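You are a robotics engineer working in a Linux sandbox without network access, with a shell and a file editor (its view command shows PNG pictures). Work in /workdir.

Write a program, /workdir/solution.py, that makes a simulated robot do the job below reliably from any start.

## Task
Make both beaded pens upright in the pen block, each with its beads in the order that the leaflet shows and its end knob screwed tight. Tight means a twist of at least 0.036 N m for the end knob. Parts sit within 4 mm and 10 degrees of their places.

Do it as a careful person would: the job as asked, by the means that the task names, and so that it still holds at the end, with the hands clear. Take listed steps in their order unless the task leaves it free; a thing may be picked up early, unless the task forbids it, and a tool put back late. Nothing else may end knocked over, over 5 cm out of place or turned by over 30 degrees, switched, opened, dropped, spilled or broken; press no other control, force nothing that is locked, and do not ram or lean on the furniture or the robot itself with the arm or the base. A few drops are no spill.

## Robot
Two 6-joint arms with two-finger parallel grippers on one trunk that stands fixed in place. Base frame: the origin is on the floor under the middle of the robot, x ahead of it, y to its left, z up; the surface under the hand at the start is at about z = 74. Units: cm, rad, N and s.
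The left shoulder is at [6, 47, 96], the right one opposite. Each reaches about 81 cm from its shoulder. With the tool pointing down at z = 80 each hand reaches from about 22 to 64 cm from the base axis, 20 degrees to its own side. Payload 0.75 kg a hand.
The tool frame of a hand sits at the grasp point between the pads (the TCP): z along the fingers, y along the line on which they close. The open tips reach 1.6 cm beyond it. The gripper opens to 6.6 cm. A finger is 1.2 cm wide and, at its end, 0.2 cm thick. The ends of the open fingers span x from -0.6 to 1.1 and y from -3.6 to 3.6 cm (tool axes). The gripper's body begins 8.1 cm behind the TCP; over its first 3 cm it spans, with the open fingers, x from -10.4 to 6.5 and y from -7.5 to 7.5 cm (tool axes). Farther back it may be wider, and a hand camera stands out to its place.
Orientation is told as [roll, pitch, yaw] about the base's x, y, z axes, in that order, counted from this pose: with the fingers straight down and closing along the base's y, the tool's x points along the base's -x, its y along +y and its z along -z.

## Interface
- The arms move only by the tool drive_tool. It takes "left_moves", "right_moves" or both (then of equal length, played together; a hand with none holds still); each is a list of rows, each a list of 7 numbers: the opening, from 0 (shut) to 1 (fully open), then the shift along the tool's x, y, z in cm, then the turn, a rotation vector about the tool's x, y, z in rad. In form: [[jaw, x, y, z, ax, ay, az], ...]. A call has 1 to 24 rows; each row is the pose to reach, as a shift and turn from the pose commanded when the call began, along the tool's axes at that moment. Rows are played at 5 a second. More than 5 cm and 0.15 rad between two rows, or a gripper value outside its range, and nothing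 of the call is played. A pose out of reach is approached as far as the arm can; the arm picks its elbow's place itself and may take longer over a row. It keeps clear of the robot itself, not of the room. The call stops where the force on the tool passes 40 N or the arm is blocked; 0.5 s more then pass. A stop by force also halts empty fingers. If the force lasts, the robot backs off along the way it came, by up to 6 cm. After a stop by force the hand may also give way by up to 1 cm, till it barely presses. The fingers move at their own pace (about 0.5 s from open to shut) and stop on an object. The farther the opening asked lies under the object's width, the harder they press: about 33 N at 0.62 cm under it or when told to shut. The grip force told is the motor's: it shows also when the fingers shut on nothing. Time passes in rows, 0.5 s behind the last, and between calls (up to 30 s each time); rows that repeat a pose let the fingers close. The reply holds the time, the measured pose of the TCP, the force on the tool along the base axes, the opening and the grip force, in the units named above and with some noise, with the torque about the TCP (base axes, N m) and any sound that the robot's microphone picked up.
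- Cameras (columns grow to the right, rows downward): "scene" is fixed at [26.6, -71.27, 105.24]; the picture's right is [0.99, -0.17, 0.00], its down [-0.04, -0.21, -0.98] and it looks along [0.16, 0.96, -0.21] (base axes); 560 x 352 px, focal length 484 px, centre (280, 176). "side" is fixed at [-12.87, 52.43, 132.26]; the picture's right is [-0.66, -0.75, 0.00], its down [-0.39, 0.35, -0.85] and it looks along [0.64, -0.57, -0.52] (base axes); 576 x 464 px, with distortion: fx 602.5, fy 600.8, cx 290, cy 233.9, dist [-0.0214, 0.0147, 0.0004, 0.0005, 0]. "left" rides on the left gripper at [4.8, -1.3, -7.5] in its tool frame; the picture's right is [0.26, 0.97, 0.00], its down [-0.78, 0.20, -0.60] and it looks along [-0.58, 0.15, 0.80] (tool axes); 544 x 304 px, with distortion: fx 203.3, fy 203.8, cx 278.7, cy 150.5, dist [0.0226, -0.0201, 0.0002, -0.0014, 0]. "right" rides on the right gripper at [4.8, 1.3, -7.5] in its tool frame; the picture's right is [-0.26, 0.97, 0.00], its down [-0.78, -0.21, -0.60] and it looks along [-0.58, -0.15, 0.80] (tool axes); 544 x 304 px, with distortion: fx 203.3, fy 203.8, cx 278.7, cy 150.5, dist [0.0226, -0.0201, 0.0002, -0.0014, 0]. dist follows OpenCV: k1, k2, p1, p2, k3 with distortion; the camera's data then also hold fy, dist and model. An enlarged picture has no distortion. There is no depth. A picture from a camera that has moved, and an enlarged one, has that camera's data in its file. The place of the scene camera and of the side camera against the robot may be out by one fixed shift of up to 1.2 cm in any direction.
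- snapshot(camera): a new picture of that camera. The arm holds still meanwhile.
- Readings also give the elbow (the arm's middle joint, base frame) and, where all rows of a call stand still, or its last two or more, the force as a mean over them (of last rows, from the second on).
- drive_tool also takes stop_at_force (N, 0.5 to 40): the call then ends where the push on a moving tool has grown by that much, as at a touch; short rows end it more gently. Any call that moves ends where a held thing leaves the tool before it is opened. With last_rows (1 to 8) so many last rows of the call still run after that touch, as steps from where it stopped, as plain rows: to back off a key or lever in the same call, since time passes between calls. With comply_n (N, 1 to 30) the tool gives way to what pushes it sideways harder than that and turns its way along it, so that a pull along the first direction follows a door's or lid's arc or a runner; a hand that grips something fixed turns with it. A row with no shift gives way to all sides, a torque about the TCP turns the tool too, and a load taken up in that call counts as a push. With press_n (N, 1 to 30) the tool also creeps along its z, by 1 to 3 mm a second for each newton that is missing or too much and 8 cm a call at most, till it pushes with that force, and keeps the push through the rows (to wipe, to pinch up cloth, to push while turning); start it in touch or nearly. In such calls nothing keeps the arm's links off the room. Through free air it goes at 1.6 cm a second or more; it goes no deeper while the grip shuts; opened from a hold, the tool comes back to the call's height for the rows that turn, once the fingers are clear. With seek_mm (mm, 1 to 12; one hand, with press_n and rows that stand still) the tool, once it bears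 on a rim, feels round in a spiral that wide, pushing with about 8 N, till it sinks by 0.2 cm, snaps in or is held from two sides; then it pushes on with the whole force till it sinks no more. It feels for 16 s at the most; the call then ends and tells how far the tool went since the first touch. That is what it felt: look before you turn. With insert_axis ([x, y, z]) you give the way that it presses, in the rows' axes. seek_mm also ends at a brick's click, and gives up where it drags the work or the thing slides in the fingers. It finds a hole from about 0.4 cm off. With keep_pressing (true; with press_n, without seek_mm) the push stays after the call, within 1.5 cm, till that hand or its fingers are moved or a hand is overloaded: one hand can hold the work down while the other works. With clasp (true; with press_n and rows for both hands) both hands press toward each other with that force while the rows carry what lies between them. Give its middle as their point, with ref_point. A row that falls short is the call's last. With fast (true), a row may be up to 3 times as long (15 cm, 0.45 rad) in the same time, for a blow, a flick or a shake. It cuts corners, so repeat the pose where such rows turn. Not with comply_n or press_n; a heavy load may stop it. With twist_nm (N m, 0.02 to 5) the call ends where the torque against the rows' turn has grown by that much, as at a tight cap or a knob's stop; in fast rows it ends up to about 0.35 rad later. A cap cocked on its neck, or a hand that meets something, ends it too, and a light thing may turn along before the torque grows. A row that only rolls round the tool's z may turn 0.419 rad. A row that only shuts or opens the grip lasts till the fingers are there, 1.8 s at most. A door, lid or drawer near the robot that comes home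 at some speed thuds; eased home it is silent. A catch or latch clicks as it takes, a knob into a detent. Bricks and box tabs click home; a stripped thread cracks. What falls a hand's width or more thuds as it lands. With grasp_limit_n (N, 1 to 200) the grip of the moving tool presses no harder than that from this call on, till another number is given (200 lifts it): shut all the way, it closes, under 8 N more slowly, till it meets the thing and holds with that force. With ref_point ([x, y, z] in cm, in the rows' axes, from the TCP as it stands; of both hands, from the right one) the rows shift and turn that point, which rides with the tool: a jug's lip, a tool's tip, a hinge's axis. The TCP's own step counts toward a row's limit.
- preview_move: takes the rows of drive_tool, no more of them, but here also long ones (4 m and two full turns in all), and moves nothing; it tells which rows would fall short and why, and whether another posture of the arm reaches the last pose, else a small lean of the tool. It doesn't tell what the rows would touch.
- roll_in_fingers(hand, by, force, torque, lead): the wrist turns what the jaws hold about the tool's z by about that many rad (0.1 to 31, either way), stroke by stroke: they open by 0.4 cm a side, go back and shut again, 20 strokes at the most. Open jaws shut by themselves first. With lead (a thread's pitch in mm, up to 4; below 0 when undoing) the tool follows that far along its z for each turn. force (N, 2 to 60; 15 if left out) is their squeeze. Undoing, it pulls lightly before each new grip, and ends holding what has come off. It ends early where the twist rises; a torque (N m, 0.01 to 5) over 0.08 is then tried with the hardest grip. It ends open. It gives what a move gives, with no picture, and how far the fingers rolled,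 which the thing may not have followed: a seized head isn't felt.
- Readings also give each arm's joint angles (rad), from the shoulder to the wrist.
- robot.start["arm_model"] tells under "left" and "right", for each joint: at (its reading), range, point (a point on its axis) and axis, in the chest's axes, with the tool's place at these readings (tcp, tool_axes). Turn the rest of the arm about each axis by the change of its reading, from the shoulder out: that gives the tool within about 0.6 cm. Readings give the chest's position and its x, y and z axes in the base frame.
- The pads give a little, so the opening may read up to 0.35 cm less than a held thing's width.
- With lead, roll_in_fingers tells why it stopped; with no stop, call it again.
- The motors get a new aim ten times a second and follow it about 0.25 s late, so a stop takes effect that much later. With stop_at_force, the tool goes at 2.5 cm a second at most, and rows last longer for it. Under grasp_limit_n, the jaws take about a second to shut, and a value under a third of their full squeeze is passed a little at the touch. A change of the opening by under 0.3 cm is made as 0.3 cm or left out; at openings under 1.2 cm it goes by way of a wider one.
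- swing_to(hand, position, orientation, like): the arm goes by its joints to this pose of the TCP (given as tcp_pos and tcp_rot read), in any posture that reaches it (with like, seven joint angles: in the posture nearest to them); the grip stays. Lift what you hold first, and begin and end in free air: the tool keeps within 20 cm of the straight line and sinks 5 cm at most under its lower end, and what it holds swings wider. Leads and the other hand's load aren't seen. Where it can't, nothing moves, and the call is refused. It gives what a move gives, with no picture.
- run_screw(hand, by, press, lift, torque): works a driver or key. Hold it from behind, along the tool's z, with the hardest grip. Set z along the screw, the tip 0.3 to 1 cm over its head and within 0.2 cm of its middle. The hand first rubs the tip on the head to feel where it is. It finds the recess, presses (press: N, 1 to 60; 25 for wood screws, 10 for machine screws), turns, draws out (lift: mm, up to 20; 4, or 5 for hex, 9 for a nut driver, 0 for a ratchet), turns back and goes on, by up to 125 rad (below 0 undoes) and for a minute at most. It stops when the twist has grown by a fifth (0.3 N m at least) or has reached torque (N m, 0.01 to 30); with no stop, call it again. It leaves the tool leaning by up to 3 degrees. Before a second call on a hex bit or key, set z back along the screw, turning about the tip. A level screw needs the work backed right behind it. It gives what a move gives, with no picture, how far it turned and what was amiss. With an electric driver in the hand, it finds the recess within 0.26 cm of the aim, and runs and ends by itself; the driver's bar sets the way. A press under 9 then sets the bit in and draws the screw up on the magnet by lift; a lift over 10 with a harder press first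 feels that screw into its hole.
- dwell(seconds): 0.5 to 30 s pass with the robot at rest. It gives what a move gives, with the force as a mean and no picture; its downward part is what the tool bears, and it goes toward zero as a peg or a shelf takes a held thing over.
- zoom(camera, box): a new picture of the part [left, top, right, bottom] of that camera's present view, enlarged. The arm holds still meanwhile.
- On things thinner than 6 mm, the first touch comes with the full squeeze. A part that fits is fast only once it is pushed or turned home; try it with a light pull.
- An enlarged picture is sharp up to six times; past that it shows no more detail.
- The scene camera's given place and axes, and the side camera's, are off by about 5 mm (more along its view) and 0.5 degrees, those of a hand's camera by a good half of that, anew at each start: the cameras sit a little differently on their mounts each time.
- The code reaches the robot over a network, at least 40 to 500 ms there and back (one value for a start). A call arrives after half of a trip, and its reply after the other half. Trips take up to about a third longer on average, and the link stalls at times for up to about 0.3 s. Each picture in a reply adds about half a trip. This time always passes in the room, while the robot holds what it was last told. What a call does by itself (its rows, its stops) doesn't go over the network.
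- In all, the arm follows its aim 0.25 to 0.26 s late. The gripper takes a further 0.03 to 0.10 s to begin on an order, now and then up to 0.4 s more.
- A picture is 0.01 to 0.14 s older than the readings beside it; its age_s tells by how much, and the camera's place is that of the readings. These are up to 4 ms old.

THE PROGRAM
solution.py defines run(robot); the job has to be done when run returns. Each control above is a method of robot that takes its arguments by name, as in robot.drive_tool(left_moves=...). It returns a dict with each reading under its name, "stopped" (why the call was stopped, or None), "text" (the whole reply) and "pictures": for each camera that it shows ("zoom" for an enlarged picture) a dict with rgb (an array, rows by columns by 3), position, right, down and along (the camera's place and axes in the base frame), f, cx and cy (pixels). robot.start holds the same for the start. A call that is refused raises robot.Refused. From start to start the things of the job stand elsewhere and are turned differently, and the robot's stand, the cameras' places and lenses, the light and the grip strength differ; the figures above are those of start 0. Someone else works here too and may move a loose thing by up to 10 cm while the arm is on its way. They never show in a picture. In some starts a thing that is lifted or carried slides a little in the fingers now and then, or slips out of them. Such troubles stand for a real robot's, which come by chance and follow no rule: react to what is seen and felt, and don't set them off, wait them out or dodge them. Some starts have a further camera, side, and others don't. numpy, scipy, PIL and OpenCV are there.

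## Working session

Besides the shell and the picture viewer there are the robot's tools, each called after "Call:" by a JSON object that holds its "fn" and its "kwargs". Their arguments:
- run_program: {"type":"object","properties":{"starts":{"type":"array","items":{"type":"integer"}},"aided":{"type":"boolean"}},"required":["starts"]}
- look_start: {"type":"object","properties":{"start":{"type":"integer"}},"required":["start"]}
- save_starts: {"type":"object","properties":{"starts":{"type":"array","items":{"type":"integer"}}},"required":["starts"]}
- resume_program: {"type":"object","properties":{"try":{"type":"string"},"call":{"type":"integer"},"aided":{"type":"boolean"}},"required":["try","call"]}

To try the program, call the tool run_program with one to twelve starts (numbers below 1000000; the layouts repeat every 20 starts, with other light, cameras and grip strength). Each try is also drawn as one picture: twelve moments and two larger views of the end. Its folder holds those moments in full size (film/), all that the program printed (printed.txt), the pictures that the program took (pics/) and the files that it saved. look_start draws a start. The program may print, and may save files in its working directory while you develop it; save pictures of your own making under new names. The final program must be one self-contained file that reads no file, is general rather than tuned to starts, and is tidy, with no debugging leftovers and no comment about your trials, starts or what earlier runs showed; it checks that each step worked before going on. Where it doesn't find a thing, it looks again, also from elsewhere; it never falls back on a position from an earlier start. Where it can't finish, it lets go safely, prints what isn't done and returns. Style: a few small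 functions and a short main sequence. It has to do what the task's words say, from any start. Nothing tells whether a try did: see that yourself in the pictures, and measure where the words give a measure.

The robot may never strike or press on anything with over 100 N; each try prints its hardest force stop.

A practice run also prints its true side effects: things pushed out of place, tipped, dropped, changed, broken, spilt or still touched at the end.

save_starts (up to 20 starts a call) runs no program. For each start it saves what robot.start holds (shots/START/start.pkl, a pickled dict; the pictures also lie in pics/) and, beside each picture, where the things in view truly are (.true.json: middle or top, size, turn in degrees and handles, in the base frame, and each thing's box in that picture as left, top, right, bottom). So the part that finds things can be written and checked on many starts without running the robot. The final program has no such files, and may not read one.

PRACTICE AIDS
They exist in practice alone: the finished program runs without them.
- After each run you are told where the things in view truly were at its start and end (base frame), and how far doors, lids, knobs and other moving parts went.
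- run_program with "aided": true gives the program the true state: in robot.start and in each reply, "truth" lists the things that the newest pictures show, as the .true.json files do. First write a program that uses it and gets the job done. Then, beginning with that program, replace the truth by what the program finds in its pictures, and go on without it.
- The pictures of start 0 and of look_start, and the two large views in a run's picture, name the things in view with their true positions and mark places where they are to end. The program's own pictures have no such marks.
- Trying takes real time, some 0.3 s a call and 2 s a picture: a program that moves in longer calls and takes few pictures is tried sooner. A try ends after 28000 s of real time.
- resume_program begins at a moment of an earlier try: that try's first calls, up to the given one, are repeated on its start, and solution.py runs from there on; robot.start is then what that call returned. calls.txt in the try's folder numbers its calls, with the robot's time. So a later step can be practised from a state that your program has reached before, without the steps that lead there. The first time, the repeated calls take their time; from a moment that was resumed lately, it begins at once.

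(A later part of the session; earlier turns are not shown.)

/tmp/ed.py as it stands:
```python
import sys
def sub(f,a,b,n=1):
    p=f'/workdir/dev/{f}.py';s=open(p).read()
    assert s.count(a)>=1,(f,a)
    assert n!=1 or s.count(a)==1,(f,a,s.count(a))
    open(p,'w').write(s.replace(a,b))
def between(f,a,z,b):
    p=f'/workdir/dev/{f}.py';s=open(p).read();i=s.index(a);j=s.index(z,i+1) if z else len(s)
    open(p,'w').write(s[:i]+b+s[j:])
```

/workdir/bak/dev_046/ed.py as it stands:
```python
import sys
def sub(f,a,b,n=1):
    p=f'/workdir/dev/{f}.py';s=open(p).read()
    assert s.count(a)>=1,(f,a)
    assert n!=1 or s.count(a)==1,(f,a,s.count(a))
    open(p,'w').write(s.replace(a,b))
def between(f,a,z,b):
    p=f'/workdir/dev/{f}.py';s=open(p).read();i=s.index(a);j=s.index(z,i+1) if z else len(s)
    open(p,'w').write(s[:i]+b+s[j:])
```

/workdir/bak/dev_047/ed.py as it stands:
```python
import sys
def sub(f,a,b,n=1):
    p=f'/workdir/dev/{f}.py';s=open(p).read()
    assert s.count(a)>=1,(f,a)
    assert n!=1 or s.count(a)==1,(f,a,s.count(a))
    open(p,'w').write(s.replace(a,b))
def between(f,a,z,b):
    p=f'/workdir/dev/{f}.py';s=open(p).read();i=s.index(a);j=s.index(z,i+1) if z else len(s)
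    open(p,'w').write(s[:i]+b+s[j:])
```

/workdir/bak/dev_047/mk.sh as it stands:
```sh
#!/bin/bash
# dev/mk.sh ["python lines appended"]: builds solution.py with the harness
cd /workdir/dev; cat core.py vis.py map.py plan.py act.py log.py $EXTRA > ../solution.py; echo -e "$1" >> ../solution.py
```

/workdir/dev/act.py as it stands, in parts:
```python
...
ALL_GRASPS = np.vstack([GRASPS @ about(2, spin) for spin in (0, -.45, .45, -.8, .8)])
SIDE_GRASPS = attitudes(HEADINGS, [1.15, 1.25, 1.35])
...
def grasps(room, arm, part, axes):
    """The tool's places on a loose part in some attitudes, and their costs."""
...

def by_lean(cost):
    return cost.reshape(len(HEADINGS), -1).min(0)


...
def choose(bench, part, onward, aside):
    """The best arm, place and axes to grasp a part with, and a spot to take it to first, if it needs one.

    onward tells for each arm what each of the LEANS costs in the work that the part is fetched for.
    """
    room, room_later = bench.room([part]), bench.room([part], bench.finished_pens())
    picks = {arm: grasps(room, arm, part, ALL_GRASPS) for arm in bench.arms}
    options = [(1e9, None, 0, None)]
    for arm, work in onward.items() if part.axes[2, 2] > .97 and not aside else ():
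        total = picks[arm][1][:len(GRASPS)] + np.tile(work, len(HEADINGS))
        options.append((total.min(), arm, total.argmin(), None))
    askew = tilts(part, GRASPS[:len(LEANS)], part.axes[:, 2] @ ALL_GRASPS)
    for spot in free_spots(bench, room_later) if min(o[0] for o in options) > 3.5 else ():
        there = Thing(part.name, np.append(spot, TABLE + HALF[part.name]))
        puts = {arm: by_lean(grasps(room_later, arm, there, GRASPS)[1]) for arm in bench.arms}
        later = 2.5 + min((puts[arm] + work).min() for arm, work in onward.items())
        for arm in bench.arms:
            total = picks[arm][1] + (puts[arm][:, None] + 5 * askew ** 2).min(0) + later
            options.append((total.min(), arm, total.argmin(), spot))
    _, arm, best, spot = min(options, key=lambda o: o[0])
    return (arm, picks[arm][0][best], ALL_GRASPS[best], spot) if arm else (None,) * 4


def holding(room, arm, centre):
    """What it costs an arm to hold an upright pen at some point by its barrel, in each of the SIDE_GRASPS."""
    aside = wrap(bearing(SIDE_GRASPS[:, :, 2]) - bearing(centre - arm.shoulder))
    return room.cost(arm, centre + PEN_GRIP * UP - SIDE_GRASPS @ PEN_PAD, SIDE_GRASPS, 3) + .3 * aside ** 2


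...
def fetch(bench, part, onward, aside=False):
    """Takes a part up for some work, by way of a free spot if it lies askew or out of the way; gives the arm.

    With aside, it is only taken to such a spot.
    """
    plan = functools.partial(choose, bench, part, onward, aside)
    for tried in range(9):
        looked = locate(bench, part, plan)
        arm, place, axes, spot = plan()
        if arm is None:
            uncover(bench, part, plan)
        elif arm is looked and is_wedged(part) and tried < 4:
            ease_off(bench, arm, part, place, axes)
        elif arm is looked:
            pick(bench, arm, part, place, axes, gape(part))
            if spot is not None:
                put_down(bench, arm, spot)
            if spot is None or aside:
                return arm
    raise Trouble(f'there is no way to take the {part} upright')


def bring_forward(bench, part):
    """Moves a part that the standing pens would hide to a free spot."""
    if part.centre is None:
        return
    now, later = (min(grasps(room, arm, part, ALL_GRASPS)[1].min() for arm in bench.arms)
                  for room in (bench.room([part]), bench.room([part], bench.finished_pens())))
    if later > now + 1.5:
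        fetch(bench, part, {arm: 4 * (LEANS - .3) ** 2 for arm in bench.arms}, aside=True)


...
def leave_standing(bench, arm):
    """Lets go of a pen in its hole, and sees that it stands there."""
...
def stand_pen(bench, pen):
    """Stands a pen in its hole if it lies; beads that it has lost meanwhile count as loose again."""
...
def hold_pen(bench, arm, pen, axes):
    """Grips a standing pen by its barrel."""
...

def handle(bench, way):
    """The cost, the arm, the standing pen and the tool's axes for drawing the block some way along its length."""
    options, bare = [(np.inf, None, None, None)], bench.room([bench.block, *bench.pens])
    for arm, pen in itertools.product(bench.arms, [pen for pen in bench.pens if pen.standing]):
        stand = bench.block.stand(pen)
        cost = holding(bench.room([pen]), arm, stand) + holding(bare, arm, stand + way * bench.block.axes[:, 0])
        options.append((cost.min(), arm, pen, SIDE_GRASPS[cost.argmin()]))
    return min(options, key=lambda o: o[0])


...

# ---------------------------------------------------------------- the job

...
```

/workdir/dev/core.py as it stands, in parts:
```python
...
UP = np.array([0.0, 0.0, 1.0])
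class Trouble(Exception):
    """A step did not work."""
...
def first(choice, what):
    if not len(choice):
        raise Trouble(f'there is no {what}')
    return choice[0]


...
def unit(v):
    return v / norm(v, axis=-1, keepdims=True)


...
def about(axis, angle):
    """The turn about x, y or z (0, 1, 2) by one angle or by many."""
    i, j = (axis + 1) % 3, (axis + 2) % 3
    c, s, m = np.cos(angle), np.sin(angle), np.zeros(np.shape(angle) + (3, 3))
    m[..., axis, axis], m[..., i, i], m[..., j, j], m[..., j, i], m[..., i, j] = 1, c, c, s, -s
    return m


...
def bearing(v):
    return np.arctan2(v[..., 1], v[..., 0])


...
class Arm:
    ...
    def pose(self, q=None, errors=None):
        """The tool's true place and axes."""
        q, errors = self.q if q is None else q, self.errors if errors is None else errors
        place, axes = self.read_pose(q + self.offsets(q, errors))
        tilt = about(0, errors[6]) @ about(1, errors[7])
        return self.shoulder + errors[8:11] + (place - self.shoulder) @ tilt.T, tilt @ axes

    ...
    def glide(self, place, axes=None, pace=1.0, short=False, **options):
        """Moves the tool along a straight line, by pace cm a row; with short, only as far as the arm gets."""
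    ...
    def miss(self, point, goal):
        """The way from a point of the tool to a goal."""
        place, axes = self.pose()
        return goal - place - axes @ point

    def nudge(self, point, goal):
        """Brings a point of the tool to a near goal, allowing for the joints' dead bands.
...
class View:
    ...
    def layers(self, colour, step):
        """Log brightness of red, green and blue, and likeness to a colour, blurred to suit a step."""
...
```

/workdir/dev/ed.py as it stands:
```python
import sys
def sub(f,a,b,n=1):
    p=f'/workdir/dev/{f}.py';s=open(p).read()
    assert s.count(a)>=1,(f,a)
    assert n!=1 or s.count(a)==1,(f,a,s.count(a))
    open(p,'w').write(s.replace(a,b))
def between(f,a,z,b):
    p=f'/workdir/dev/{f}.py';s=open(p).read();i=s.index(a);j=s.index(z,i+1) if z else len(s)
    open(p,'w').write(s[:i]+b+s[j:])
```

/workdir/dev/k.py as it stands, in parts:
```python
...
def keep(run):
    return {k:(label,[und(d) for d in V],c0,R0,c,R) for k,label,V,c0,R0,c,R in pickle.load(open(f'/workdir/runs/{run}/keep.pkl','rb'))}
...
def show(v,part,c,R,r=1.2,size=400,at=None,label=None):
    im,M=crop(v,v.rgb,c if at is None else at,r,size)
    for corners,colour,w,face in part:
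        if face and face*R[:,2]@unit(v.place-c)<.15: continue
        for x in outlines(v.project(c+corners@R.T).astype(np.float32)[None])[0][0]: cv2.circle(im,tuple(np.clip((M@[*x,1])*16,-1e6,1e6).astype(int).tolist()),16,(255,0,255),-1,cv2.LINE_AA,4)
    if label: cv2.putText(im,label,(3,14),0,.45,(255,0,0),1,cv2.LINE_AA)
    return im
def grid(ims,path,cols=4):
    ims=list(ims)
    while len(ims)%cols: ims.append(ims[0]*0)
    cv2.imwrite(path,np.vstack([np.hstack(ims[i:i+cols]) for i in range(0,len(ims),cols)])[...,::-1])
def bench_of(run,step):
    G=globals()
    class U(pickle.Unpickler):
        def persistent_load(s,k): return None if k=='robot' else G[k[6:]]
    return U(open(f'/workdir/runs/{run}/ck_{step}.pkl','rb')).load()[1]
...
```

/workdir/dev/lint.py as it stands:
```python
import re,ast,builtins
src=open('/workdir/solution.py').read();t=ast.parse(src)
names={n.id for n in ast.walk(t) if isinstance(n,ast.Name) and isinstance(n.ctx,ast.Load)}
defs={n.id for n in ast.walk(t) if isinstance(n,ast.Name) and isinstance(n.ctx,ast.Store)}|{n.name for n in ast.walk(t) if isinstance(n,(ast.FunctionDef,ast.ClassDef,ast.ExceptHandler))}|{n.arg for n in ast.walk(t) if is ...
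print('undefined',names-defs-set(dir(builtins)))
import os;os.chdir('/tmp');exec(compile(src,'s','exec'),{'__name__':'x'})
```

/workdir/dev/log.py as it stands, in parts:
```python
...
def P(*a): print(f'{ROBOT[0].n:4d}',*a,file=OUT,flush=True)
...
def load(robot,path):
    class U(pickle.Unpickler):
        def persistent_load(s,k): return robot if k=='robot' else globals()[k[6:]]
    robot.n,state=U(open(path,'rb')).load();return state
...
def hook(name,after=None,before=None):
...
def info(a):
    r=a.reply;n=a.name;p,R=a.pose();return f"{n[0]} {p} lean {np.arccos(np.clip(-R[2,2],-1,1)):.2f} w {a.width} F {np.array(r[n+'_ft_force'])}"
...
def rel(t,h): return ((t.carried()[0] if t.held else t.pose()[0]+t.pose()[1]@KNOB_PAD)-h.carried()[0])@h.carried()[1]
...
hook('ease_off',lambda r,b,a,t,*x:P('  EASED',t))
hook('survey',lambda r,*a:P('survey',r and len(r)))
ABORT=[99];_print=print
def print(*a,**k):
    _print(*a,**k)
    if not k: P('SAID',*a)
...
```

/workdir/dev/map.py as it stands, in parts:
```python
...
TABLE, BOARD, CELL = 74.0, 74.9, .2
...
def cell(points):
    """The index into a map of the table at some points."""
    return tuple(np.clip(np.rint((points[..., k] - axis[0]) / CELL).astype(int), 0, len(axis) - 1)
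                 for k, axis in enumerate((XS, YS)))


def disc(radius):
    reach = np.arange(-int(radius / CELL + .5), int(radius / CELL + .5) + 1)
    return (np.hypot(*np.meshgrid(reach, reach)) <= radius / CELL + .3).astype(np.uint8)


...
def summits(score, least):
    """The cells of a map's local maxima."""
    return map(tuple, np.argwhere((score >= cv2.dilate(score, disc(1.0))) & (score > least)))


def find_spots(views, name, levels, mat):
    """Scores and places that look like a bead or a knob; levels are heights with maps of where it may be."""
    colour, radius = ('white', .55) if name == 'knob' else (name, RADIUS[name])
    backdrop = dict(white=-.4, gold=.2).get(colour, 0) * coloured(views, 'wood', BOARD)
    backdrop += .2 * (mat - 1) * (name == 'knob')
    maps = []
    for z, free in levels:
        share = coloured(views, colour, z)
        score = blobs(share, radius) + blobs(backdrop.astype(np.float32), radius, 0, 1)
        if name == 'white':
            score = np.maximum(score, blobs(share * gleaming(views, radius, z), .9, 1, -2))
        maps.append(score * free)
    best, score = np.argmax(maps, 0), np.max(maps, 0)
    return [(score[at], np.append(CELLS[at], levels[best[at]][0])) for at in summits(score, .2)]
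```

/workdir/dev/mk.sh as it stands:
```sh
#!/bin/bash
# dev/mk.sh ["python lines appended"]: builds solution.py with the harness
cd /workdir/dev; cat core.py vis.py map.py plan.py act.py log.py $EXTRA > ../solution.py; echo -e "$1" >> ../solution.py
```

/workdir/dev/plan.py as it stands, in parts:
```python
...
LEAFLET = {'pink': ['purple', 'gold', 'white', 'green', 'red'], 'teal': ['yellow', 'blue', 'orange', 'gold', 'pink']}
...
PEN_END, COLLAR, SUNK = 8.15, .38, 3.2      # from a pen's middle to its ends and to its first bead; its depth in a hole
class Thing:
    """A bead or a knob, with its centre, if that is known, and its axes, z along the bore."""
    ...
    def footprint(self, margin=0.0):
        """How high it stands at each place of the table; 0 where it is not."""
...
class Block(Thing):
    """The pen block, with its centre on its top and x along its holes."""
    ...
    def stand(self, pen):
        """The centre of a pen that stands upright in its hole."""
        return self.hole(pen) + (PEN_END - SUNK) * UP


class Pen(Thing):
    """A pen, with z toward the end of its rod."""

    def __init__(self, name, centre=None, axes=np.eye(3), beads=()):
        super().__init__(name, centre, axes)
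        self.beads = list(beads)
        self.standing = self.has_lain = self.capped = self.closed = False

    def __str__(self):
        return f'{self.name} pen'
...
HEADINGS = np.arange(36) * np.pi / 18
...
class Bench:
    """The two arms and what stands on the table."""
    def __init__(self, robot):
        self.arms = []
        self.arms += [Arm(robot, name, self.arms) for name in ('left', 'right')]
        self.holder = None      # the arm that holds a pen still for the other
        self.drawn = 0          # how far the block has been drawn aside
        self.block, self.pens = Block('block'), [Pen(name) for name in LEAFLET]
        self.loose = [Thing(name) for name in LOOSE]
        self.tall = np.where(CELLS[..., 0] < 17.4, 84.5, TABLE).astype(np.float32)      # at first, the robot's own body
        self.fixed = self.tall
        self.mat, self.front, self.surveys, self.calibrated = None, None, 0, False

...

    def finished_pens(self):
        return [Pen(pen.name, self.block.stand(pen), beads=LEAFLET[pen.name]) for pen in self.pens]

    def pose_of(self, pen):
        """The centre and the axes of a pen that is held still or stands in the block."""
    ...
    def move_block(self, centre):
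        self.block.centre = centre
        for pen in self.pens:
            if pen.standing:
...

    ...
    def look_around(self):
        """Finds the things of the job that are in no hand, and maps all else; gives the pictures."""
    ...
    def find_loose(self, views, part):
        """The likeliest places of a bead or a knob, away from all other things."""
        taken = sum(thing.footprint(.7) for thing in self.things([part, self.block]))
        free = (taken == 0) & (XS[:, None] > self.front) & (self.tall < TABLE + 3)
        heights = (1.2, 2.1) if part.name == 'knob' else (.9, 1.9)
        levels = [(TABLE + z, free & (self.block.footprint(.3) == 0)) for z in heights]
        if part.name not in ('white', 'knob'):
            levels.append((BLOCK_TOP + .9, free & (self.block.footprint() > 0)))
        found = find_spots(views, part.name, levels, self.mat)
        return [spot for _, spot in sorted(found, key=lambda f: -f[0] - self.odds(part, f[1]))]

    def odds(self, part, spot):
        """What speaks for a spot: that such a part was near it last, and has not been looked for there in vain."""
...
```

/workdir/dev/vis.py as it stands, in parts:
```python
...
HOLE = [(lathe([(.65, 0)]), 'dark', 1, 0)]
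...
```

View /workdir/runs/057_start38/film.png

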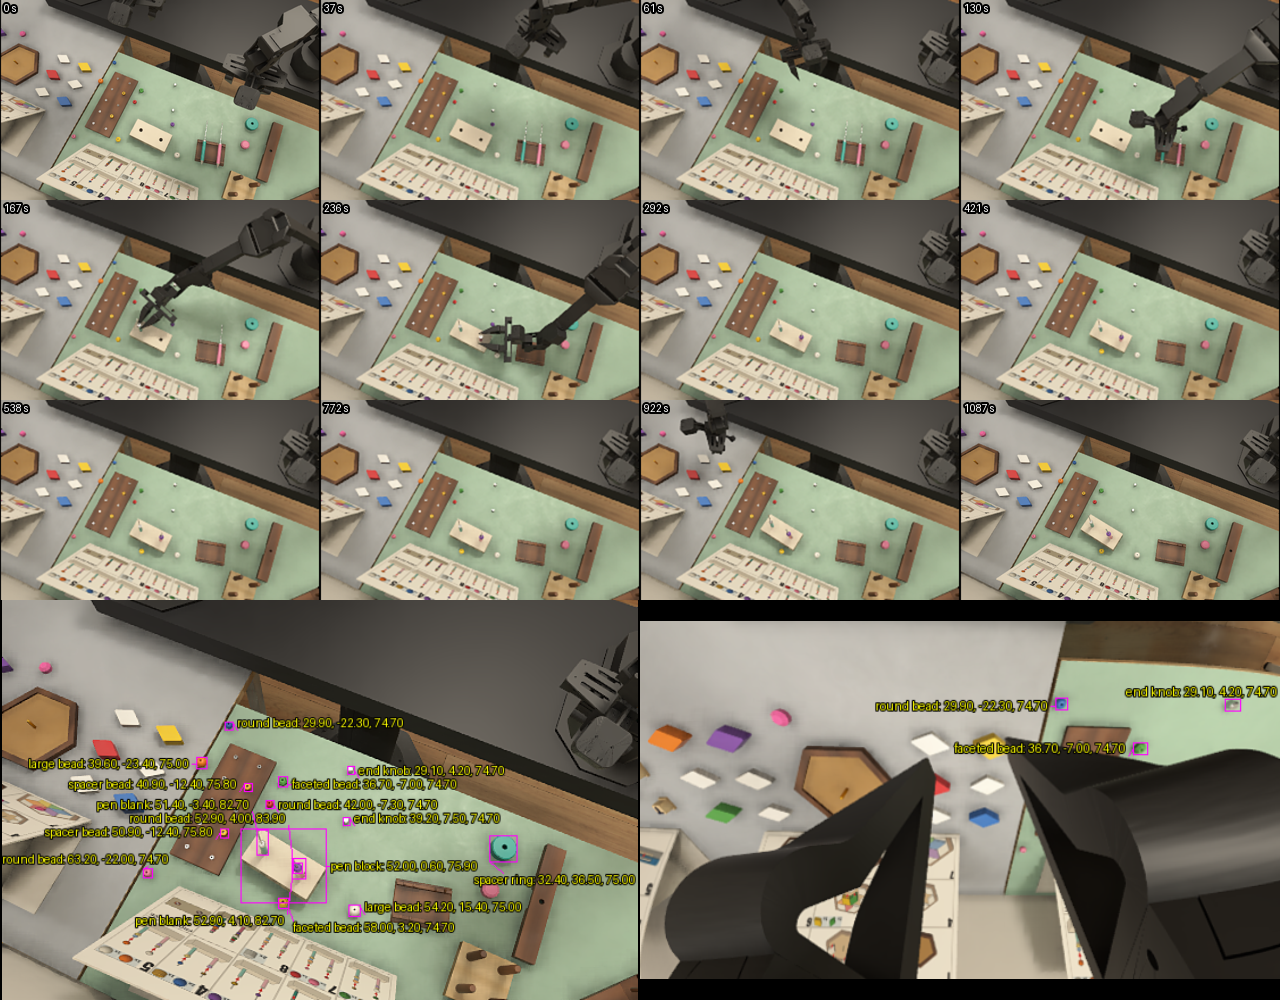

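```bash
cd /workdir; cat > dev/_v.py <<'E'
exec(open('/workdir/dev/k.py').read())
Thing.last,Thing.missed,Bench.drawn=None,(),0
def trailer(b,pen,shift,L=16):
    hole=b.block.hole(pen);back=unit(b.block.centre-hole);new=unit(hole+L*back-hole-shift)
    return hole+shift+4*new, about(2,bearing(new)-bearing(back))@b.block.axes
import sys
for run in sys.argv[1:]:
    b=bench_of(run,18);c0=b.block.centre.copy();A=b.block.axes.copy()
    y=Thing('red')
    def ok(room): return min(grasps(room,a,y,ALL_GRASPS)[1].min() for a in b.arms)<25
    room=b.room();nob=b.room([b.block,*b.pens]);bare=b.room(b.pens);one=[b.room([p]) for p in b.pens]
    before=b.block.footprint(.6)>0;H=nob.layers[...,0];moves=[]
    for d in (4,7,10):
      for a in np.arange(12)*np.pi/6:
        s=d*about(2,a)@A[:,0]
        if s[0]>2: continue
        for pen in b.pens:
            b.block.axes=A;b.move_block(c0)
            c,R=trailer(b,pen,s);b.block.axes=R;b.move_block(c)
            new=(b.block.footprint(.3)>0)&~before
            if H[new].max()<TABLE+.3: moves.append((d,a,b.room(),cv2.dilate(new.astype(np.uint8),disc(.8))))
    b.block.axes=A;b.move_block(c0);foot=b.block.footprint(.9)
    rows=[]
    for dx in np.arange(12,-7,-2.):
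        s=t=''
        for dy in np.arange(12,-13,-2.):
            y.centre=np.array([c0[0]+dx,c0[1]+dy,74.715])
            if foot[cell(y.centre)]>0: ch=c2='#'
            elif ok(room): ch=c2='.'
            elif not ok(nob): ch=c2=' '
            else:
                ch=next((str(m[0]%10) for m in moves if not m[3][cell(y.centre)] and ok(m[2])),'X')
                c2='1' if any(ok(r) for r in one) else '2' if ok(bare) else 'X'
            s+=ch;t+=c2
        rows.append(s+'   '+t)
    print(run,c0,'yaw',np.degrees(bearing(A[:,0])).round(),len(moves));print('\n'.join(r for r in rows if set(r)-set('.# ')))
E
(dev/py dev/_v.py 056_start47 047_start38 056_start42 056_start40 > /tmp/a1 2>&1 &  dev/py dev/_v.py 056_start49 056_start46 056_start43 056_start44 > /tmp/a2 2>&1; wait); cat /tmp/a1 /tmp/a2
```

```text
056_start47 [52.65  2.65 77.8 ] yaw 88.0 15
....4           ....1        
.....44X.....   .....11X.....
.....444.....   .....11X.....
....444444.4.   ....XXXXX1.1.
047_start38 [51.5  4.1 77.8] yaw 88.0 26
......444....   ......111....
......44.....   ......11.....
.....4444....   .....1XXX....
...#####44...   ...#####XX...
056_start42 [57.38  3.94 77.8 ] yaw 103.0 33
....44     ..   ....1X     ..
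....4470 4...   ....XXXX X...
...444####...   ...XXX####...
056_start40 [53.97  4.69 77.8 ] yaw 89.0 12
.....44774...   .....11XXX...
....444744...   ....1XXXXX...
056_start49 [52.6  -4.42 77.8 ] yaw 166.0 20
...   4......   ...   X......
....X74......   ....XXX......
.....##44...    .....##XX... 
056_start46 [58.51 -4.9  77.8 ] yaw 95.0 17
..    0444...   ..    XXXX...
..4 X0####...   ..X XX####...
056_start43 [55.08 15.3  77.8 ] yaw 91.0 22
......4444444   ......11111XX
....444444444   ....1XX2XX111
...#######44.   ...#######X1.
..########4..   ..########X..
..########4..   ..########X..
056_start44 [51.52  2.59 77.8 ] yaw 170.0 13
......4  ....   ......X  ....
......474....   ......XXX....
.....#444....   .....#XXX....
```

```bash
cd /workdir; cat > dev/_e.py <<'E'
from ed import *
sub('map','summits(score, .2)]','summits(score, .12)]')
sub('plan','''        found = find_spots(views, part.name, levels, self.mat)
''','''        found = find_spots(views, part.name, levels, self.mat)
        if part.last is not None and part.last[2] < BOARD + 2 and free[cell(part.last)]:
            found.append((.2, part.last))       # the block may hide it there from most lookouts
''')
sub('plan','''        self.drawn = 0          # how far the block has been drawn aside
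''','''        self.drawn = []         # by which pens, and how far, the block has been drawn aside
''')
sub('log','Bench.drawn=None,(),0','Bench.drawn=None,(),[]')
sub('plan','''    def finished_pens(self):
        return [Pen(pen.name, self.block.stand(pen), beads=LEAFLET[pen.name]) for pen in self.pens]

''','')
sub('plan','''        return self.hole(pen) + (PEN_END - SUNK) * UP
''','''        return self.hole(pen) + (PEN_END - SUNK) * UP

    def finished(self, pens):
        """Some pens as they will stand in it."""
        return [Pen(pen.name, self.stand(pen), beads=LEAFLET[pen.name]) for pen in pens]

    def drawn(self, pen, shift):
        """The block after the hole of a pen has been shifted, which the rest follows like a trailer."""
        back = unit(self.centre - self.hole(pen))
        trail = unit(16 * back - shift)
        return Block(self.name, self.hole(pen) + shift + 4 * trail, about(2, bearing(trail) - bearing(back)) @ self.axes)
''')
sub('act','bench.finished_pens()','bench.block.finished(bench.pens)',2)
sub('act','uncover(bench, part, plan)\n        elif','uncover(bench, part)\n        elif')
sub('act','''    now, later = (min(grasps(room, arm, part, ALL_GRASPS)[1].min() for arm in bench.arms)
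                  for room in (bench.room([part]), bench.room([part], bench.block.finished(bench.pens))))
    if later > now + 1.5:
''','''    now, later = (hardship(bench, bench.room([part], pens), part) for pens in ((), bench.block.finished(bench.pens)))
    if later > now + 1.5:
''')
sub('act','''def by_lean(cost):''','''def hardship(bench, room, part):
    """What the best grasp on a loose part costs."""
    return min(grasps(room, arm, part, ALL_GRASPS)[1].min() for arm in bench.arms)


def by_lean(cost):''')
between('act','def handle(bench, way):','# ---------------------------------------------------------------- the job','''def handle(bench, pen, shift):
    """The cost, the arm and the tool's axes for drawing the block along by a pen that stands in it."""
    block, others = bench.block.drawn(pen, shift), [other for other in bench.pens if other is not pen]
    now, later = bench.room([pen]), bench.room([bench.block, *bench.pens], [block, *block.finished(others)])
    costs = {a: holding(now, a, bench.block.stand(pen)) + holding(later, a, block.stand(pen)) for a in bench.arms}
    arm = min(costs, key=lambda a: costs[a].min())
    return costs[arm].min(), arm, SIDE_GRASPS[costs[arm].argmin()]


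def draw_block(bench, pen, shift):
    """Slides the block along by a pen that stands in it; the hand keeps hold of that."""
    cost, arm, axes = handle(bench, pen, shift)
    if not np.isfinite(cost):
        raise Trouble('no arm can draw the block along')
    hold_pen(bench, arm, pen, axes)
    goal = arm.pose()[0] + shift
    arm.glide(goal, pace=.5, touching=True)
    for _ in range(2):
        arm.nudge(np.zeros(3), goal)
    block = bench.block.drawn(pen, shift - arm.miss(np.zeros(3), goal) * [1, 1, 0])
    bench.block.axes = block.axes
    bench.move_block(block.centre)
    return arm


def uncover(bench, part):
    """Draws the block aside where that lets a hand get at a part."""
    moving, options = [bench.block, *bench.pens], []
    taken = (bench.room(moving).layers[..., 0] > TABLE + .3) & (bench.block.footprint(.6) == 0)
    for pen, length, heading in itertools.product(bench.pens, (4.5, 8), HEADINGS[::3]):
        shift = length * about(2, heading)[:, 0]
        block = bench.block.drawn(pen, shift)
        if pen.standing and shift[0] < 2.5 and not block.footprint(.5)[taken].any():
            room = bench.room([part, *moving], [block, *block.finished(bench.pens)])
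            options.append((hardship(bench, room, part) + handle(bench, pen, shift)[0] + .5 * length, pen, shift))
    _, *way = first(sorted((o for o in options if o[0] < np.inf), key=lambda o: o[0]), f'way to take the {part}')
    arm = draw_block(bench, *way)
    bench.drawn.append(way)
    leave_standing(bench, arm)
    bench.look_around()


def put_block_back(bench):
    while bench.drawn:
        pen, shift = bench.drawn[-1]
        stand_pen(bench, pen)
        arm = draw_block(bench, pen, -shift)
        bench.drawn.pop()
        leave_standing(bench, arm)
        bench.look_around()


''')
E
dev/py dev/_e.py; dev/py dev/lint.py | tail; awk 'length>120{print FILENAME": "FNR}' dev/core.py dev/vis.py dev/map.py dev/plan.py dev/act.py; dev/mk.sh "ABORT[0]=4;RESUME='/workdir/runs/047_start38/ck_18.pkl'"
```

```text
undefined set()
dev/plan.py: 67
```

```bash
cd /workdir; cat > dev/_e.py <<'E'
from ed import *
sub('plan','''        back = unit(self.centre - self.hole(pen))
        trail = unit(16 * back - shift)
        return Block(self.name, self.hole(pen) + shift + 4 * trail, about(2, bearing(trail) - bearing(back)) @ self.axes)
''','''        hole = self.hole(pen)
        back = unit(self.centre - hole)
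        trail = unit(16 * back - shift)
        return Block(self.name, hole + shift + 4 * trail, about(2, bearing(trail) - bearing(back)) @ self.axes)
''')
sub('log',"hook('survey',","hook('draw_block',lambda r,b,pen,s:P('  DRAWN',pen,s,b.block.centre,np.degrees(bearing(b.block.axes[:,0])).round(),r and info(r)))\nhook('survey',")
E
dev/py dev/_e.py;  dev/mk.sh "ABORT[0]=4;RESUME='/workdir/runs/047_start38/ck_18.pkl'"
```

```text
(no output)
```

Call:
{"fn": "resume_program", "kwargs": {"try": "047_start38", "call": 170}}

```text
start 38: the program ran to its end; ended at 3978 s after 2201 calls; force stops 0; side effects: none; picture: runs/058_start38/film.png
truly, at the start (base frame, cm): pen block middle [51.8, 4.1, 75.9], turned 88.0 degrees; round bead middle [44.3, 9.5, 74.7], turned -127.0 degrees; spacer bead middle [40.9, -12.4, 75.8], turned -90.0 degrees; large bead middle [54.2, 15.4, 75.0], turned 75.0 degrees; faceted bead middle [36.7, -7.0, 74.7], turned 126.0 degrees; round bead middle [42.0, -7.3, 74.7], turned 113.0 degrees; pen blank middle [44.7, 28.1, 76.2], turned -77.0 degrees; faceted bead middle [57.6, -6.5, 74.7], turned -93.0 degrees; round bead middle [29.9, -22.3, 74.7], turned 42.0 degrees; large bead middle [39.6, -23.4, 75.0], turned 92.0 degrees; spacer bead middle [50.9, -12.4, 75.8], turned -90.0 degrees; round bead middle [63.2, -22.0, 74.7], turned 10.0 degrees; pen blank middle [45.9, 22.7, 76.2], turned -77.0 degrees; end knob middle [29.1, 4.2, 74.7], turned 162.0 degrees; end knob middle [39.2, 7.5, 74.7], turned -97.0 degrees; spacer ring middle [32.4, 36.5, 75.0], turned -90.0 degrees
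truly, at the end (base frame, cm): pen block middle [52.8, 5.5, 75.9], turned 102.0 degrees; round bead middle [51.9, 9.5, 83.9], turned 170.0 degrees; spacer bead middle [52.9, 2.1, 88.4], turned -71.0 degrees; large bead middle [51.9, 9.5, 86.5], turned 84.0 degrees; faceted bead middle [51.9, 9.5, 88.2], turned 135.0 degrees; round bead middle [51.9, 9.5, 89.6], turned 86.0 degrees; pen blank middle [51.9, 9.5, 82.7], turned 30.0 degrees; faceted bead middle [53.2, 1.9, 83.9], turned -65.0 degrees; round bead middle [53.1, 2.0, 85.3], turned -101.0 degrees; large bead middle [53.0, 2.0, 87.0], turned 154.0 degrees; spacer bead middle [51.9, 9.5, 85.1], turned 0.0 degrees; round bead middle [52.8, 2.2, 89.6], turned 46.0 degrees; pen blank middle [53.3, 1.9, 82.7], turned 55.0 degrees; end knob middle [52.7, 2.2, 91.0], turned 74.0 degrees; end knob middle [51.9, 9.5, 91.0], turned -149.0 degrees; pen rest middle [48.3, 26.2, 75.0], turned -77.0 degrees
the fingers did not close on the yellow bead
a pen leans in its hole
a pen leans in its hole
the hole for the teal pen is not where it was
a pen leans in its hole

         ~^^^^^^^^
  File "solution.py", line 2180, in recovering
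    if ABORT[0]<0: raise Abort()
                   ^^^^^^^^^^^^^
<run_path>.Abort
```

```bash
cd /workdir; grep -n 'DRAWN\|SAID\|==\|lean (' runs/058_start38/log.txt | sed 's/filled.*lean/lean/; s/np.float64//' | cut -c1-150 | awk '{printf "%s | ", $0} NR%2==0{print ""}' | head -70
```

```text
1: 170 == 18 t=0 bead_up teal pen 1 | 6: 181 SAID the fingers did not close on the yellow bead | 
12: 254   DRAWN pink pen [-8.  0.  0.] [45.81  4.78 77.8 ] 111.0 l [43.69  8.66 81.97] lean 1.28 w 1.06 F [2.8 1.4 7.9] | 27: 340 == 19 t=626 bead_up pink pen 2 | 
38: 370 == 20 t=673 bead_up teal pen 2 | 49: 406 == 21 t=722 bead_up pink pen 3 | 
60: 440 == 22 t=773 bead_up teal pen 3 | 71: 479 == 23 t=827 bead_up pink pen 4 | 
82: 515 == 24 t=879 bead_up teal pen 4 | 93: 550 == 25 t=930 bead_up pink pen 5 | 
104: 589 == 26 t=984 bead_up teal pen 5 | 115: 624 == 27 t=1033 close pink pen | 
163: 768 == 28 t=1278 close teal pen | 210: 913 == 29 t=1508 put_block_back | 
212: 930   DRAWN pink pen [ 8. -0. -0.] [53.11  4.17 77.8 ] 95.0 l [52.09  8.1  81.46] lean 1.25 w 1.07 F [-6.7  2.8  4. ] | 217: 983 == 30 t=1627 straighten | 
219: 988   lean (5, (0.059395066536001816)) | 221: 993   lean (5, (0.09127892739537784)) | 
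243:1095   lean (5, (0.02630516222261286)) | 245:1100   lean (5, (0.06631588351200532)) | 
267:1190   lean (5, (0.007601053334532595)) | 269:1195   lean (5, (0.05656000478984663)) | 
281:1243   lean (5, (0.008368156346090495)) | 283:1248   lean (5, (0.06393319265120719)) | 
295:1295   lean (5, (0.028285935536195635)) | 297:1300   lean (5, (0.06444076777085232)) | 
308:1346 SAID a pen leans in its hole | 313:1401   lean (5, (0.034675920777159384)) | 
315:1406   lean (5, (0.06362178617984961)) | 337:1495   lean (5, (0.03129836898129871)) | 
339:1500   lean (5, (0.050431713436061947)) | 361:1587   lean (5, (0.060337407507506775)) | 
363:1592   lean (5, (0.07194245507096163)) | 385:1677   lean (5, (0.04262452773424515)) | 
387:1682   lean (5, (0.04932202600971969)) | 409:1769   lean (5, (0.027194811330034718)) | 
411:1774   lean (5, (0.06628282741208914)) | 422:1819 SAID a pen leans in its hole | 
427:1874   lean (5, (0.027404663305046366)) | 429:1879   lean (5, (0.05492169145919561)) | 
451:1966   lean (5, (0.04077676178101532)) | 453:1971   lean (5, (0.06257899262269186)) | 
469:2029 SAID the hole for the teal pen is not where it was | 480:2114   lean (5, (0.00406299094793994)) | 
482:2119   lean (5, (0.06735574169295067)) | 494:2165   lean (5, (0.010041572980259551)) | 
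496:2170   lean (5, (0.045163741430353566)) | 508:2219   lean (5, (0.007109762150962258)) | 
510:2224   lean (5, (0.07587031906449929)) | 522:2270   lean (5, (0.007831023085426074)) | 
524:2275   lean (5, (0.06849409526694611)) | 536:2321   lean (5, (0.009920738784016506)) | 
538:2326   lean (5, (0.0647596244984621)) | 549:2371 SAID a pen leans in its hole | 
```

```bash
cd /workdir; sed -n '495,522p' runs/058_start38/log.txt | cut -c1-230 | grep -v 'filled\|holder'
```

```text
2170   #339 inspect [53.23  1.65 82.83] moved [-0.28  0.14  0.08] tilt 3 sc [2.75 2.42]
2183   grip l [52.57  1.83 81.47] lean 1.36 w 1.06 F [-5.8  6.3  4.5]
2184   #341 fit [53.22  1.62 82.8 ] moved [-0.3   0.11  0.05] tilt 3 sc [0.7  0.72]
2185   #343 held hold [-1.69  0.02  0.41] was [-1.44  0.    0.39] turned 2.3 sc 0.78 w 1.06
2190   #344 find_hole [53.52  1.5  77.84] moved [ 0.   -0.01  0.04] tilt 0 sc [0.88 0.49]
2191   #346 held hold [-1.65  0.    0.45] was [-1.69  0.02  0.41] turned 0.7 sc 0.72 w 1.06
2194   #347 held hold [-1.7   0.01  0.5 ] was [-1.65  0.    0.45] turned 0.8 sc 0.76 w 1.06
2211   sunk True teal pen n 16 -0.4 1.3 1.7 -0.4 | 0.3 0.9 -0.6 -0.9 | 0.6 0.5 -2.3 -0.8 | end [ -1.05  -0.1  -29.75] f -0.1
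2211   release teal pen [53.44  1.52 83.01] l [52.51  1.83 81.54] lean 1.27 w 1.06 F [-8.2  8.3  5.7]
2215   #348 leave_standing [53.54  1.46 82.63] moved [ 0.1  -0.06 -0.12] tilt 2 sc [0.89]
2219   #349 inspect [51.63  9.35 82.76] moved [-0.08  0.05  0.01] tilt 0 sc [2.54 2.61]
2224   #351 inspect [53.02  1.73 82.78] moved [-0.46  0.23  0.03] tilt 4 sc [2.7  2.38]
2237   grip l [52.39  1.83 81.65] lean 1.35 w 1.06 F [-3.8  3.9  2.2]
2238   #353 fit [53.04  1.75 82.77] moved [-0.44  0.26  0.02] tilt 4 sc [0.64 0.72]
2239   #355 held hold [-1.47  0.    0.38] was [-1.23  0.    0.37] turned 2.4 sc 0.7 w 1.06
2244   #356 find_hole [53.46  1.51 77.85] moved [-0.02  0.01  0.05] tilt 0 sc [0.87 0.41]
2245   #358 held hold [-1.5   0.01  0.42] was [-1.47  0.    0.38] turned 0.3 sc 0.69 w 1.06
2248   #359 held hold [-1.53 -0.    0.44] was [-1.5   0.01  0.42] turned 0.2 sc 0.72 w 1.06
2262   sunk True teal pen n 13 0.0 0.2 5.7 -0.3 | -0.1 0.4 3.4 -1.4 | -0.7 0.8 1.0 -0.1 | 0.2 1.0 -2.2 -0.5 | end [ -1.78   0.53 -29.57] f -0.0
2262   release teal pen [53.22  1.56 83.05] l [52.37  1.86 81.74] lean 1.25 w 1.06 F [-5.5  8.2  5.4]
2266   #360 leave_standing [53.36  1.49 82.66] moved [ 0.14 -0.07 -0.09] tilt 1 sc [0.92]
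2270   #361 inspect [51.62  9.39 82.76] moved [0.03 0.05 0.01] tilt 0 sc [2.53 2.63]
```

```bash
cd /workdir; cat > dev/_v.py <<'E'
exec(open('/workdir/dev/k.py').read())
K=keep('058_start38');np.set_printoptions(precision=3,suppress=True,linewidth=200)
ks=sorted(K);start=[k for k in ks if K[k][0]=='inspect'][0]
hole=None
for k in ks:
    l,V,c0,R0,c,R=K[k]
    if k<start: continue
    if l=='find_hole': hole=c;print(k,'hole',V[0].arm,c[:2],end=' | ')
    if l=='leave_standing': print('released lean',R0[:2,2],'off',(c0-hole)[:2].round(2),'seen',R[:2,2])
    if l=='inspect' and c[1]<5: print('      inspect teal',V[0].arm,c[:2].round(2),R[:2,2])
E
dev/py dev/_v.py | tail -52
```

```text
      inspect teal left [54.74  1.47] [0.04  0.082]
122 hole left [52.03   8.617] | released lean [ 0.004 -0.008] off [ 0.05 -0.09] seen [-0.069  0.024]
130 hole left [54.497  1.017] | released lean [-0.021  0.021] off [-0.2   0.18] seen [-0.044  0.029]
      inspect teal left [54.05  1.19] [-0.054  0.038]
142 hole left [52.004  8.679] | released lean [-0.003 -0.004] off [ 0.06 -0.03] seen [-0.073  0.016]
150 hole left [54.439  1.08 ] | released lean [-0.001 -0.004] off [-0.03 -0.05] seen [-0.082  0.024]
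      inspect teal left [54.07  1.17] [-0.055  0.014]
162 hole left [54.419  1.087] | released lean [ 0.003 -0.003] off [-0.12  0.02] seen [-0.097  0.031]
      inspect teal left [54.04  1.29] [-0.057  0.028]
174 hole left [54.361  1.088] | released lean [-0.018  0.008] off [-0.22  0.1 ] seen [-0.012  0.006]
      inspect teal left [53.92  1.29] [-0.057  0.031]
186 hole left [54.252  1.151] | released lean [-0.005  0.002] off [-0.04 -0.04] seen [-0.087  0.026]
      inspect teal left [53.88  1.28] [-0.056  0.031]
198 hole left [51.945  8.797] | released lean [-0.002 -0.008] off [ 0.05 -0.09] seen [-0.083  0.03 ]
206 hole left [54.225  1.164] | released lean [-0.007 -0.007] off [-0.2  -0.03] seen [-0.004 -0.012]
      inspect teal left [53.72  1.27] [-0.049  0.013]
218 hole left [51.857  8.895] | released lean [-0.004 -0.006] off [-0.01 -0.04] seen [-0.052 -0.042]
226 hole left [54.088  1.213] | released lean [-0.012  0.01 ] off [-0.38  0.26] seen [-0.004  0.006]
      inspect teal left [53.48  1.52] [-0.058  0.042]
238 hole left [51.806  9.002] | released lean [ 0.007 -0.009] off [ 0.03 -0.09] seen [-0.057 -0.001]
246 hole left [53.907  1.35 ] | released lean [-0.01   0.011] off [-0.13  0.06] seen [-0.013  0.022]
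      inspect teal left [53.55  1.57] [-0.031  0.038]
258 hole left [51.76   9.137] | released lean [ 0.001 -0.003] off [ 0.03 -0.07] seen [-0.044  0.003]
266 hole left [53.756  1.415] | released lean [-0.004  0.003] off [-0.17  0.05] seen [-0.01   0.001]
      inspect teal left [53.32  1.59] [-0.059  0.03 ]
278 hole left [53.705  1.456] | released lean [-0.004 -0.007] off [-0.11 -0.09] seen [0.004 0.007]
      inspect teal left [53.25  1.64] [-0.044  0.033]
290 hole left [51.696  9.215] | released lean [ 0.001 -0.004] off [-0.01 -0.04] seen [-0.085  0.025]
298 hole left [53.616  1.451] | released lean [ 0.001 -0.003] off [-0.01 -0.02] seen [ 0.005 -0.001]
      inspect teal left [53.28  1.62] [-0.053  0.033]
310 hole left [51.729  9.228] | released lean [-0.006  0.003] off [-0.08  0.04] seen [-0.07   0.029]
318 hole left [53.677  1.447] | 320 hole left [53.617  1.465] | released lean [ 0.002 -0.004] off [-0.15  0.03] seen [-0.036  0.016]
      inspect teal left [53.2   1.61] [-0.061  0.029]
332 hole left [53.581  1.47 ] | released lean [-0.007 -0.004] off [-0.16  0.05] seen [-0.008  0.007]
      inspect teal left [53.23  1.65] [-0.038  0.025]
344 hole left [53.522  1.496] | released lean [0.003 0.004] off [-0.08  0.02] seen [-0.027  0.023]
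      inspect teal left [53.02  1.73] [-0.063  0.042]
356 hole left [53.456  1.508] | released lean [-0.007  0.   ] off [-0.24  0.05] seen [-0.024  0.009]
      inspect teal left [52.95  1.68] [-0.06   0.033]
368 hole left [53.368  1.513] | released lean [0.002 0.005] off [0.02 0.02] seen [-0.018  0.023]
      inspect teal left [52.98  1.76] [-0.05   0.041]
380 hole left [53.345  1.563] | released lean [-0.008  0.013] off [-0.16  0.13] seen [-0.026  0.025]
```

```bash
cd /workdir; cat > dev/_v.py <<'E'
exec(open('/workdir/dev/k.py').read())
K=keep('058_start38');ims=[]
h=K[356][4]
for k in (353,):
    for v in K[k][1]: ims.append(show(v,HOLE,h,np.eye(3),2.2,400,at=h+.8*UP,label=str(k)))
for v in K[356][1]: ims.append(show(v,HOLE,h,np.eye(3),1.5,400,label='hole'))
for k in (348,360):
    for v in K[k][1]: ims.append(show(v,HOLE,h,np.eye(3),2.2,400,at=h+.8*UP,label=str(k)))
for v in K[351][1]: ims.append(show(v,HOLE,h,np.eye(3),3,400,at=h+1.5*UP,label='351'))
grid(ims,'/tmp/a.jpg')
E
dev/py dev/_v.py
```

```text
(no output)
```

View /tmp/a.jpg

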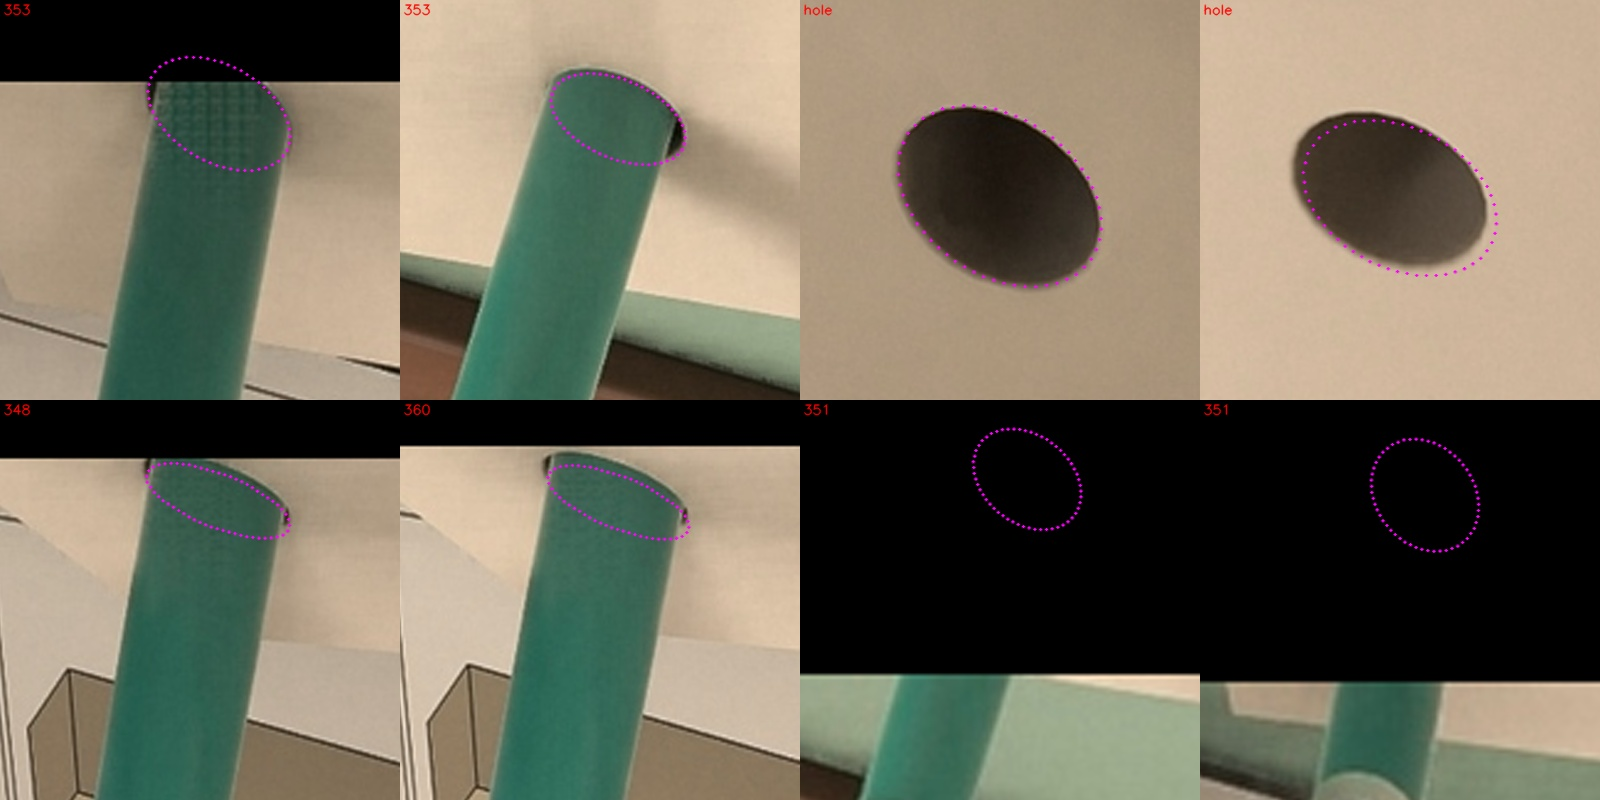

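```bash
cd /workdir; cat > dev/_v.py <<'E'
import pickle,numpy as np,re
from numpy.linalg import norm
for s in range(40,52):
    K=pickle.load(open(f'/workdir/runs/056_start{s}/keep.pkl','rb'))
    log=open(f'/workdir/runs/056_start{s}/log.txt').read().split('\n')
    byk={k:(l,c0,R0,c,R) for k,l,V,c0,R0,c,R in K}
    out={'pink':[],'teal':[]};rel={};on=False;n=0;lifted={}
    for line in log:
        if '== 27' in line: on=True
        if not on: continue
        m=re.search(r'release (pink|teal) pen \[(.*?)\] (l|r) \[(.*?)\]',line)
        if m:
            c=np.array(m[2].split(),float);t=np.array(m[4].split(),float);u=(t-c)[:2];u/=norm(u);rel[m[1]]=[c,u,m[3],None];last=m[1]
        m=re.search(r'#(\d+) leave_standing',line)
        if m: rel[last][3]=byk[int(m[1])][2][:2,2]
        m=re.search(r'#(\d+) inspect',line)
        if m and rel:
            l,c0,R0,c,R=byk[int(m[1])]
            for name in list(rel):
                p,u,arm,b=rel[name]
                if norm((p-c)[:2])<2 and b is not None:
                    v=np.array([-u[1],u[0]]);f=lambda x:'%+.0f,%+.0f'%(1e3*x@u,1e3*x@v)
                    out[name].append(f'{arm}({f(b)})>{f(R[:2,2])}');del rel[name]
    for name in out:
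        if out[name]: print(s,name,' '.join(out[name]))
E
dev/py dev/_v.py
```

```text
40 pink l(-2,+3)>-27,-3 l(-7,+16)>-7,-1
40 teal r(+3,+6)>-3,-10
41 pink l(-4,+10)>+40,+4 l(+5,+5)>-45,+24 l(-2,+10)>-36,+34 l(-12,+13)>-46,+20 l(-7,+13)>-50,+32 l(-9,+19)>-40,+38 l(-10,+9)>-47,+12 l(-0,+13)>-22,+20 l(+2,+7)>-39,+17 l(+0,+10)>-4,+7
41 teal r(+3,+2)>-33,+5 r(+11,-5)>-44,+16 r(-3,-0)>+9,+3
42 pink l(-10,+6)>-4,+0
42 teal r(-1,-5)>-0,-3
43 pink l(-7,+13)>-4,+25 l(+12,-5)>+5,+9
43 teal l(-3,-1)>-26,+7 l(-1,+2)>-41,+7 l(-2,+2)>-49,+2 l(-3,+5)>-32,+4 l(-3,+3)>-21,+10
44 pink l(+11,+6)>+26,-20 l(-5,-2)>-53,-18 l(-4,-5)>+37,+12 l(-6,-8)>-37,+2 l(-2,-1)>-56,-24 l(-5,-10)>-43,-16 l(-8,-10)>-26,-24 l(+5,+5)>-64,-17 l(-8,-4)>+12,+33 l(-8,-2)>-49,-8
44 teal l(+14,+1)>+9,+28 l(+5,-3)>+15,+26 l(-9,-4)>+32,+2 l(+5,+3)>+24,+5 l(-5,-3)>-0,-1
45 pink l(-31,+0)>+23,-1 l(+2,+8)>+22,+16 l(+0,+6)>-27,+21 l(+9,+4)>+13,+3
45 teal l(-15,-1)>-11,+14 l(+1,+5)>-44,+7
46 pink r(-13,-2)>-44,-11 r(-19,+1)>-47,+4 r(-10,-2)>-36,-10 r(-14,+0)>-8,-2
46 teal r(-8,-4)>-4,+2 r(-12,+1)>-37,+1 r(+0,-5)>-6,+1
48 pink l(-50,+4)>-41,+25 l(+15,+6)>+54,+31 l(+7,+0)>+0,+2
48 teal l(-25,+22)>-43,+30 l(+13,-0)>+56,+9 l(+3,-3)>-22,+1 l(-4,+0)>-43,-3 l(+11,+4)>-17,+28
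50 pink l(+9,+8)>+32,+16 l(+5,+4)>+7,+27 l(+33,-5)>+42,-8 l(-5,+9)>+17,+29 l(+4,+4)>+22,+2
50 teal l(+17,-3)>+25,-1 l(+2,+3)>+1,-0
51 pink l(-5,+0)>-32,-41 l(+2,+6)>+7,-2
51 teal r(+8,+1)>-1,-21 r(+9,+2)>-5,-14
```

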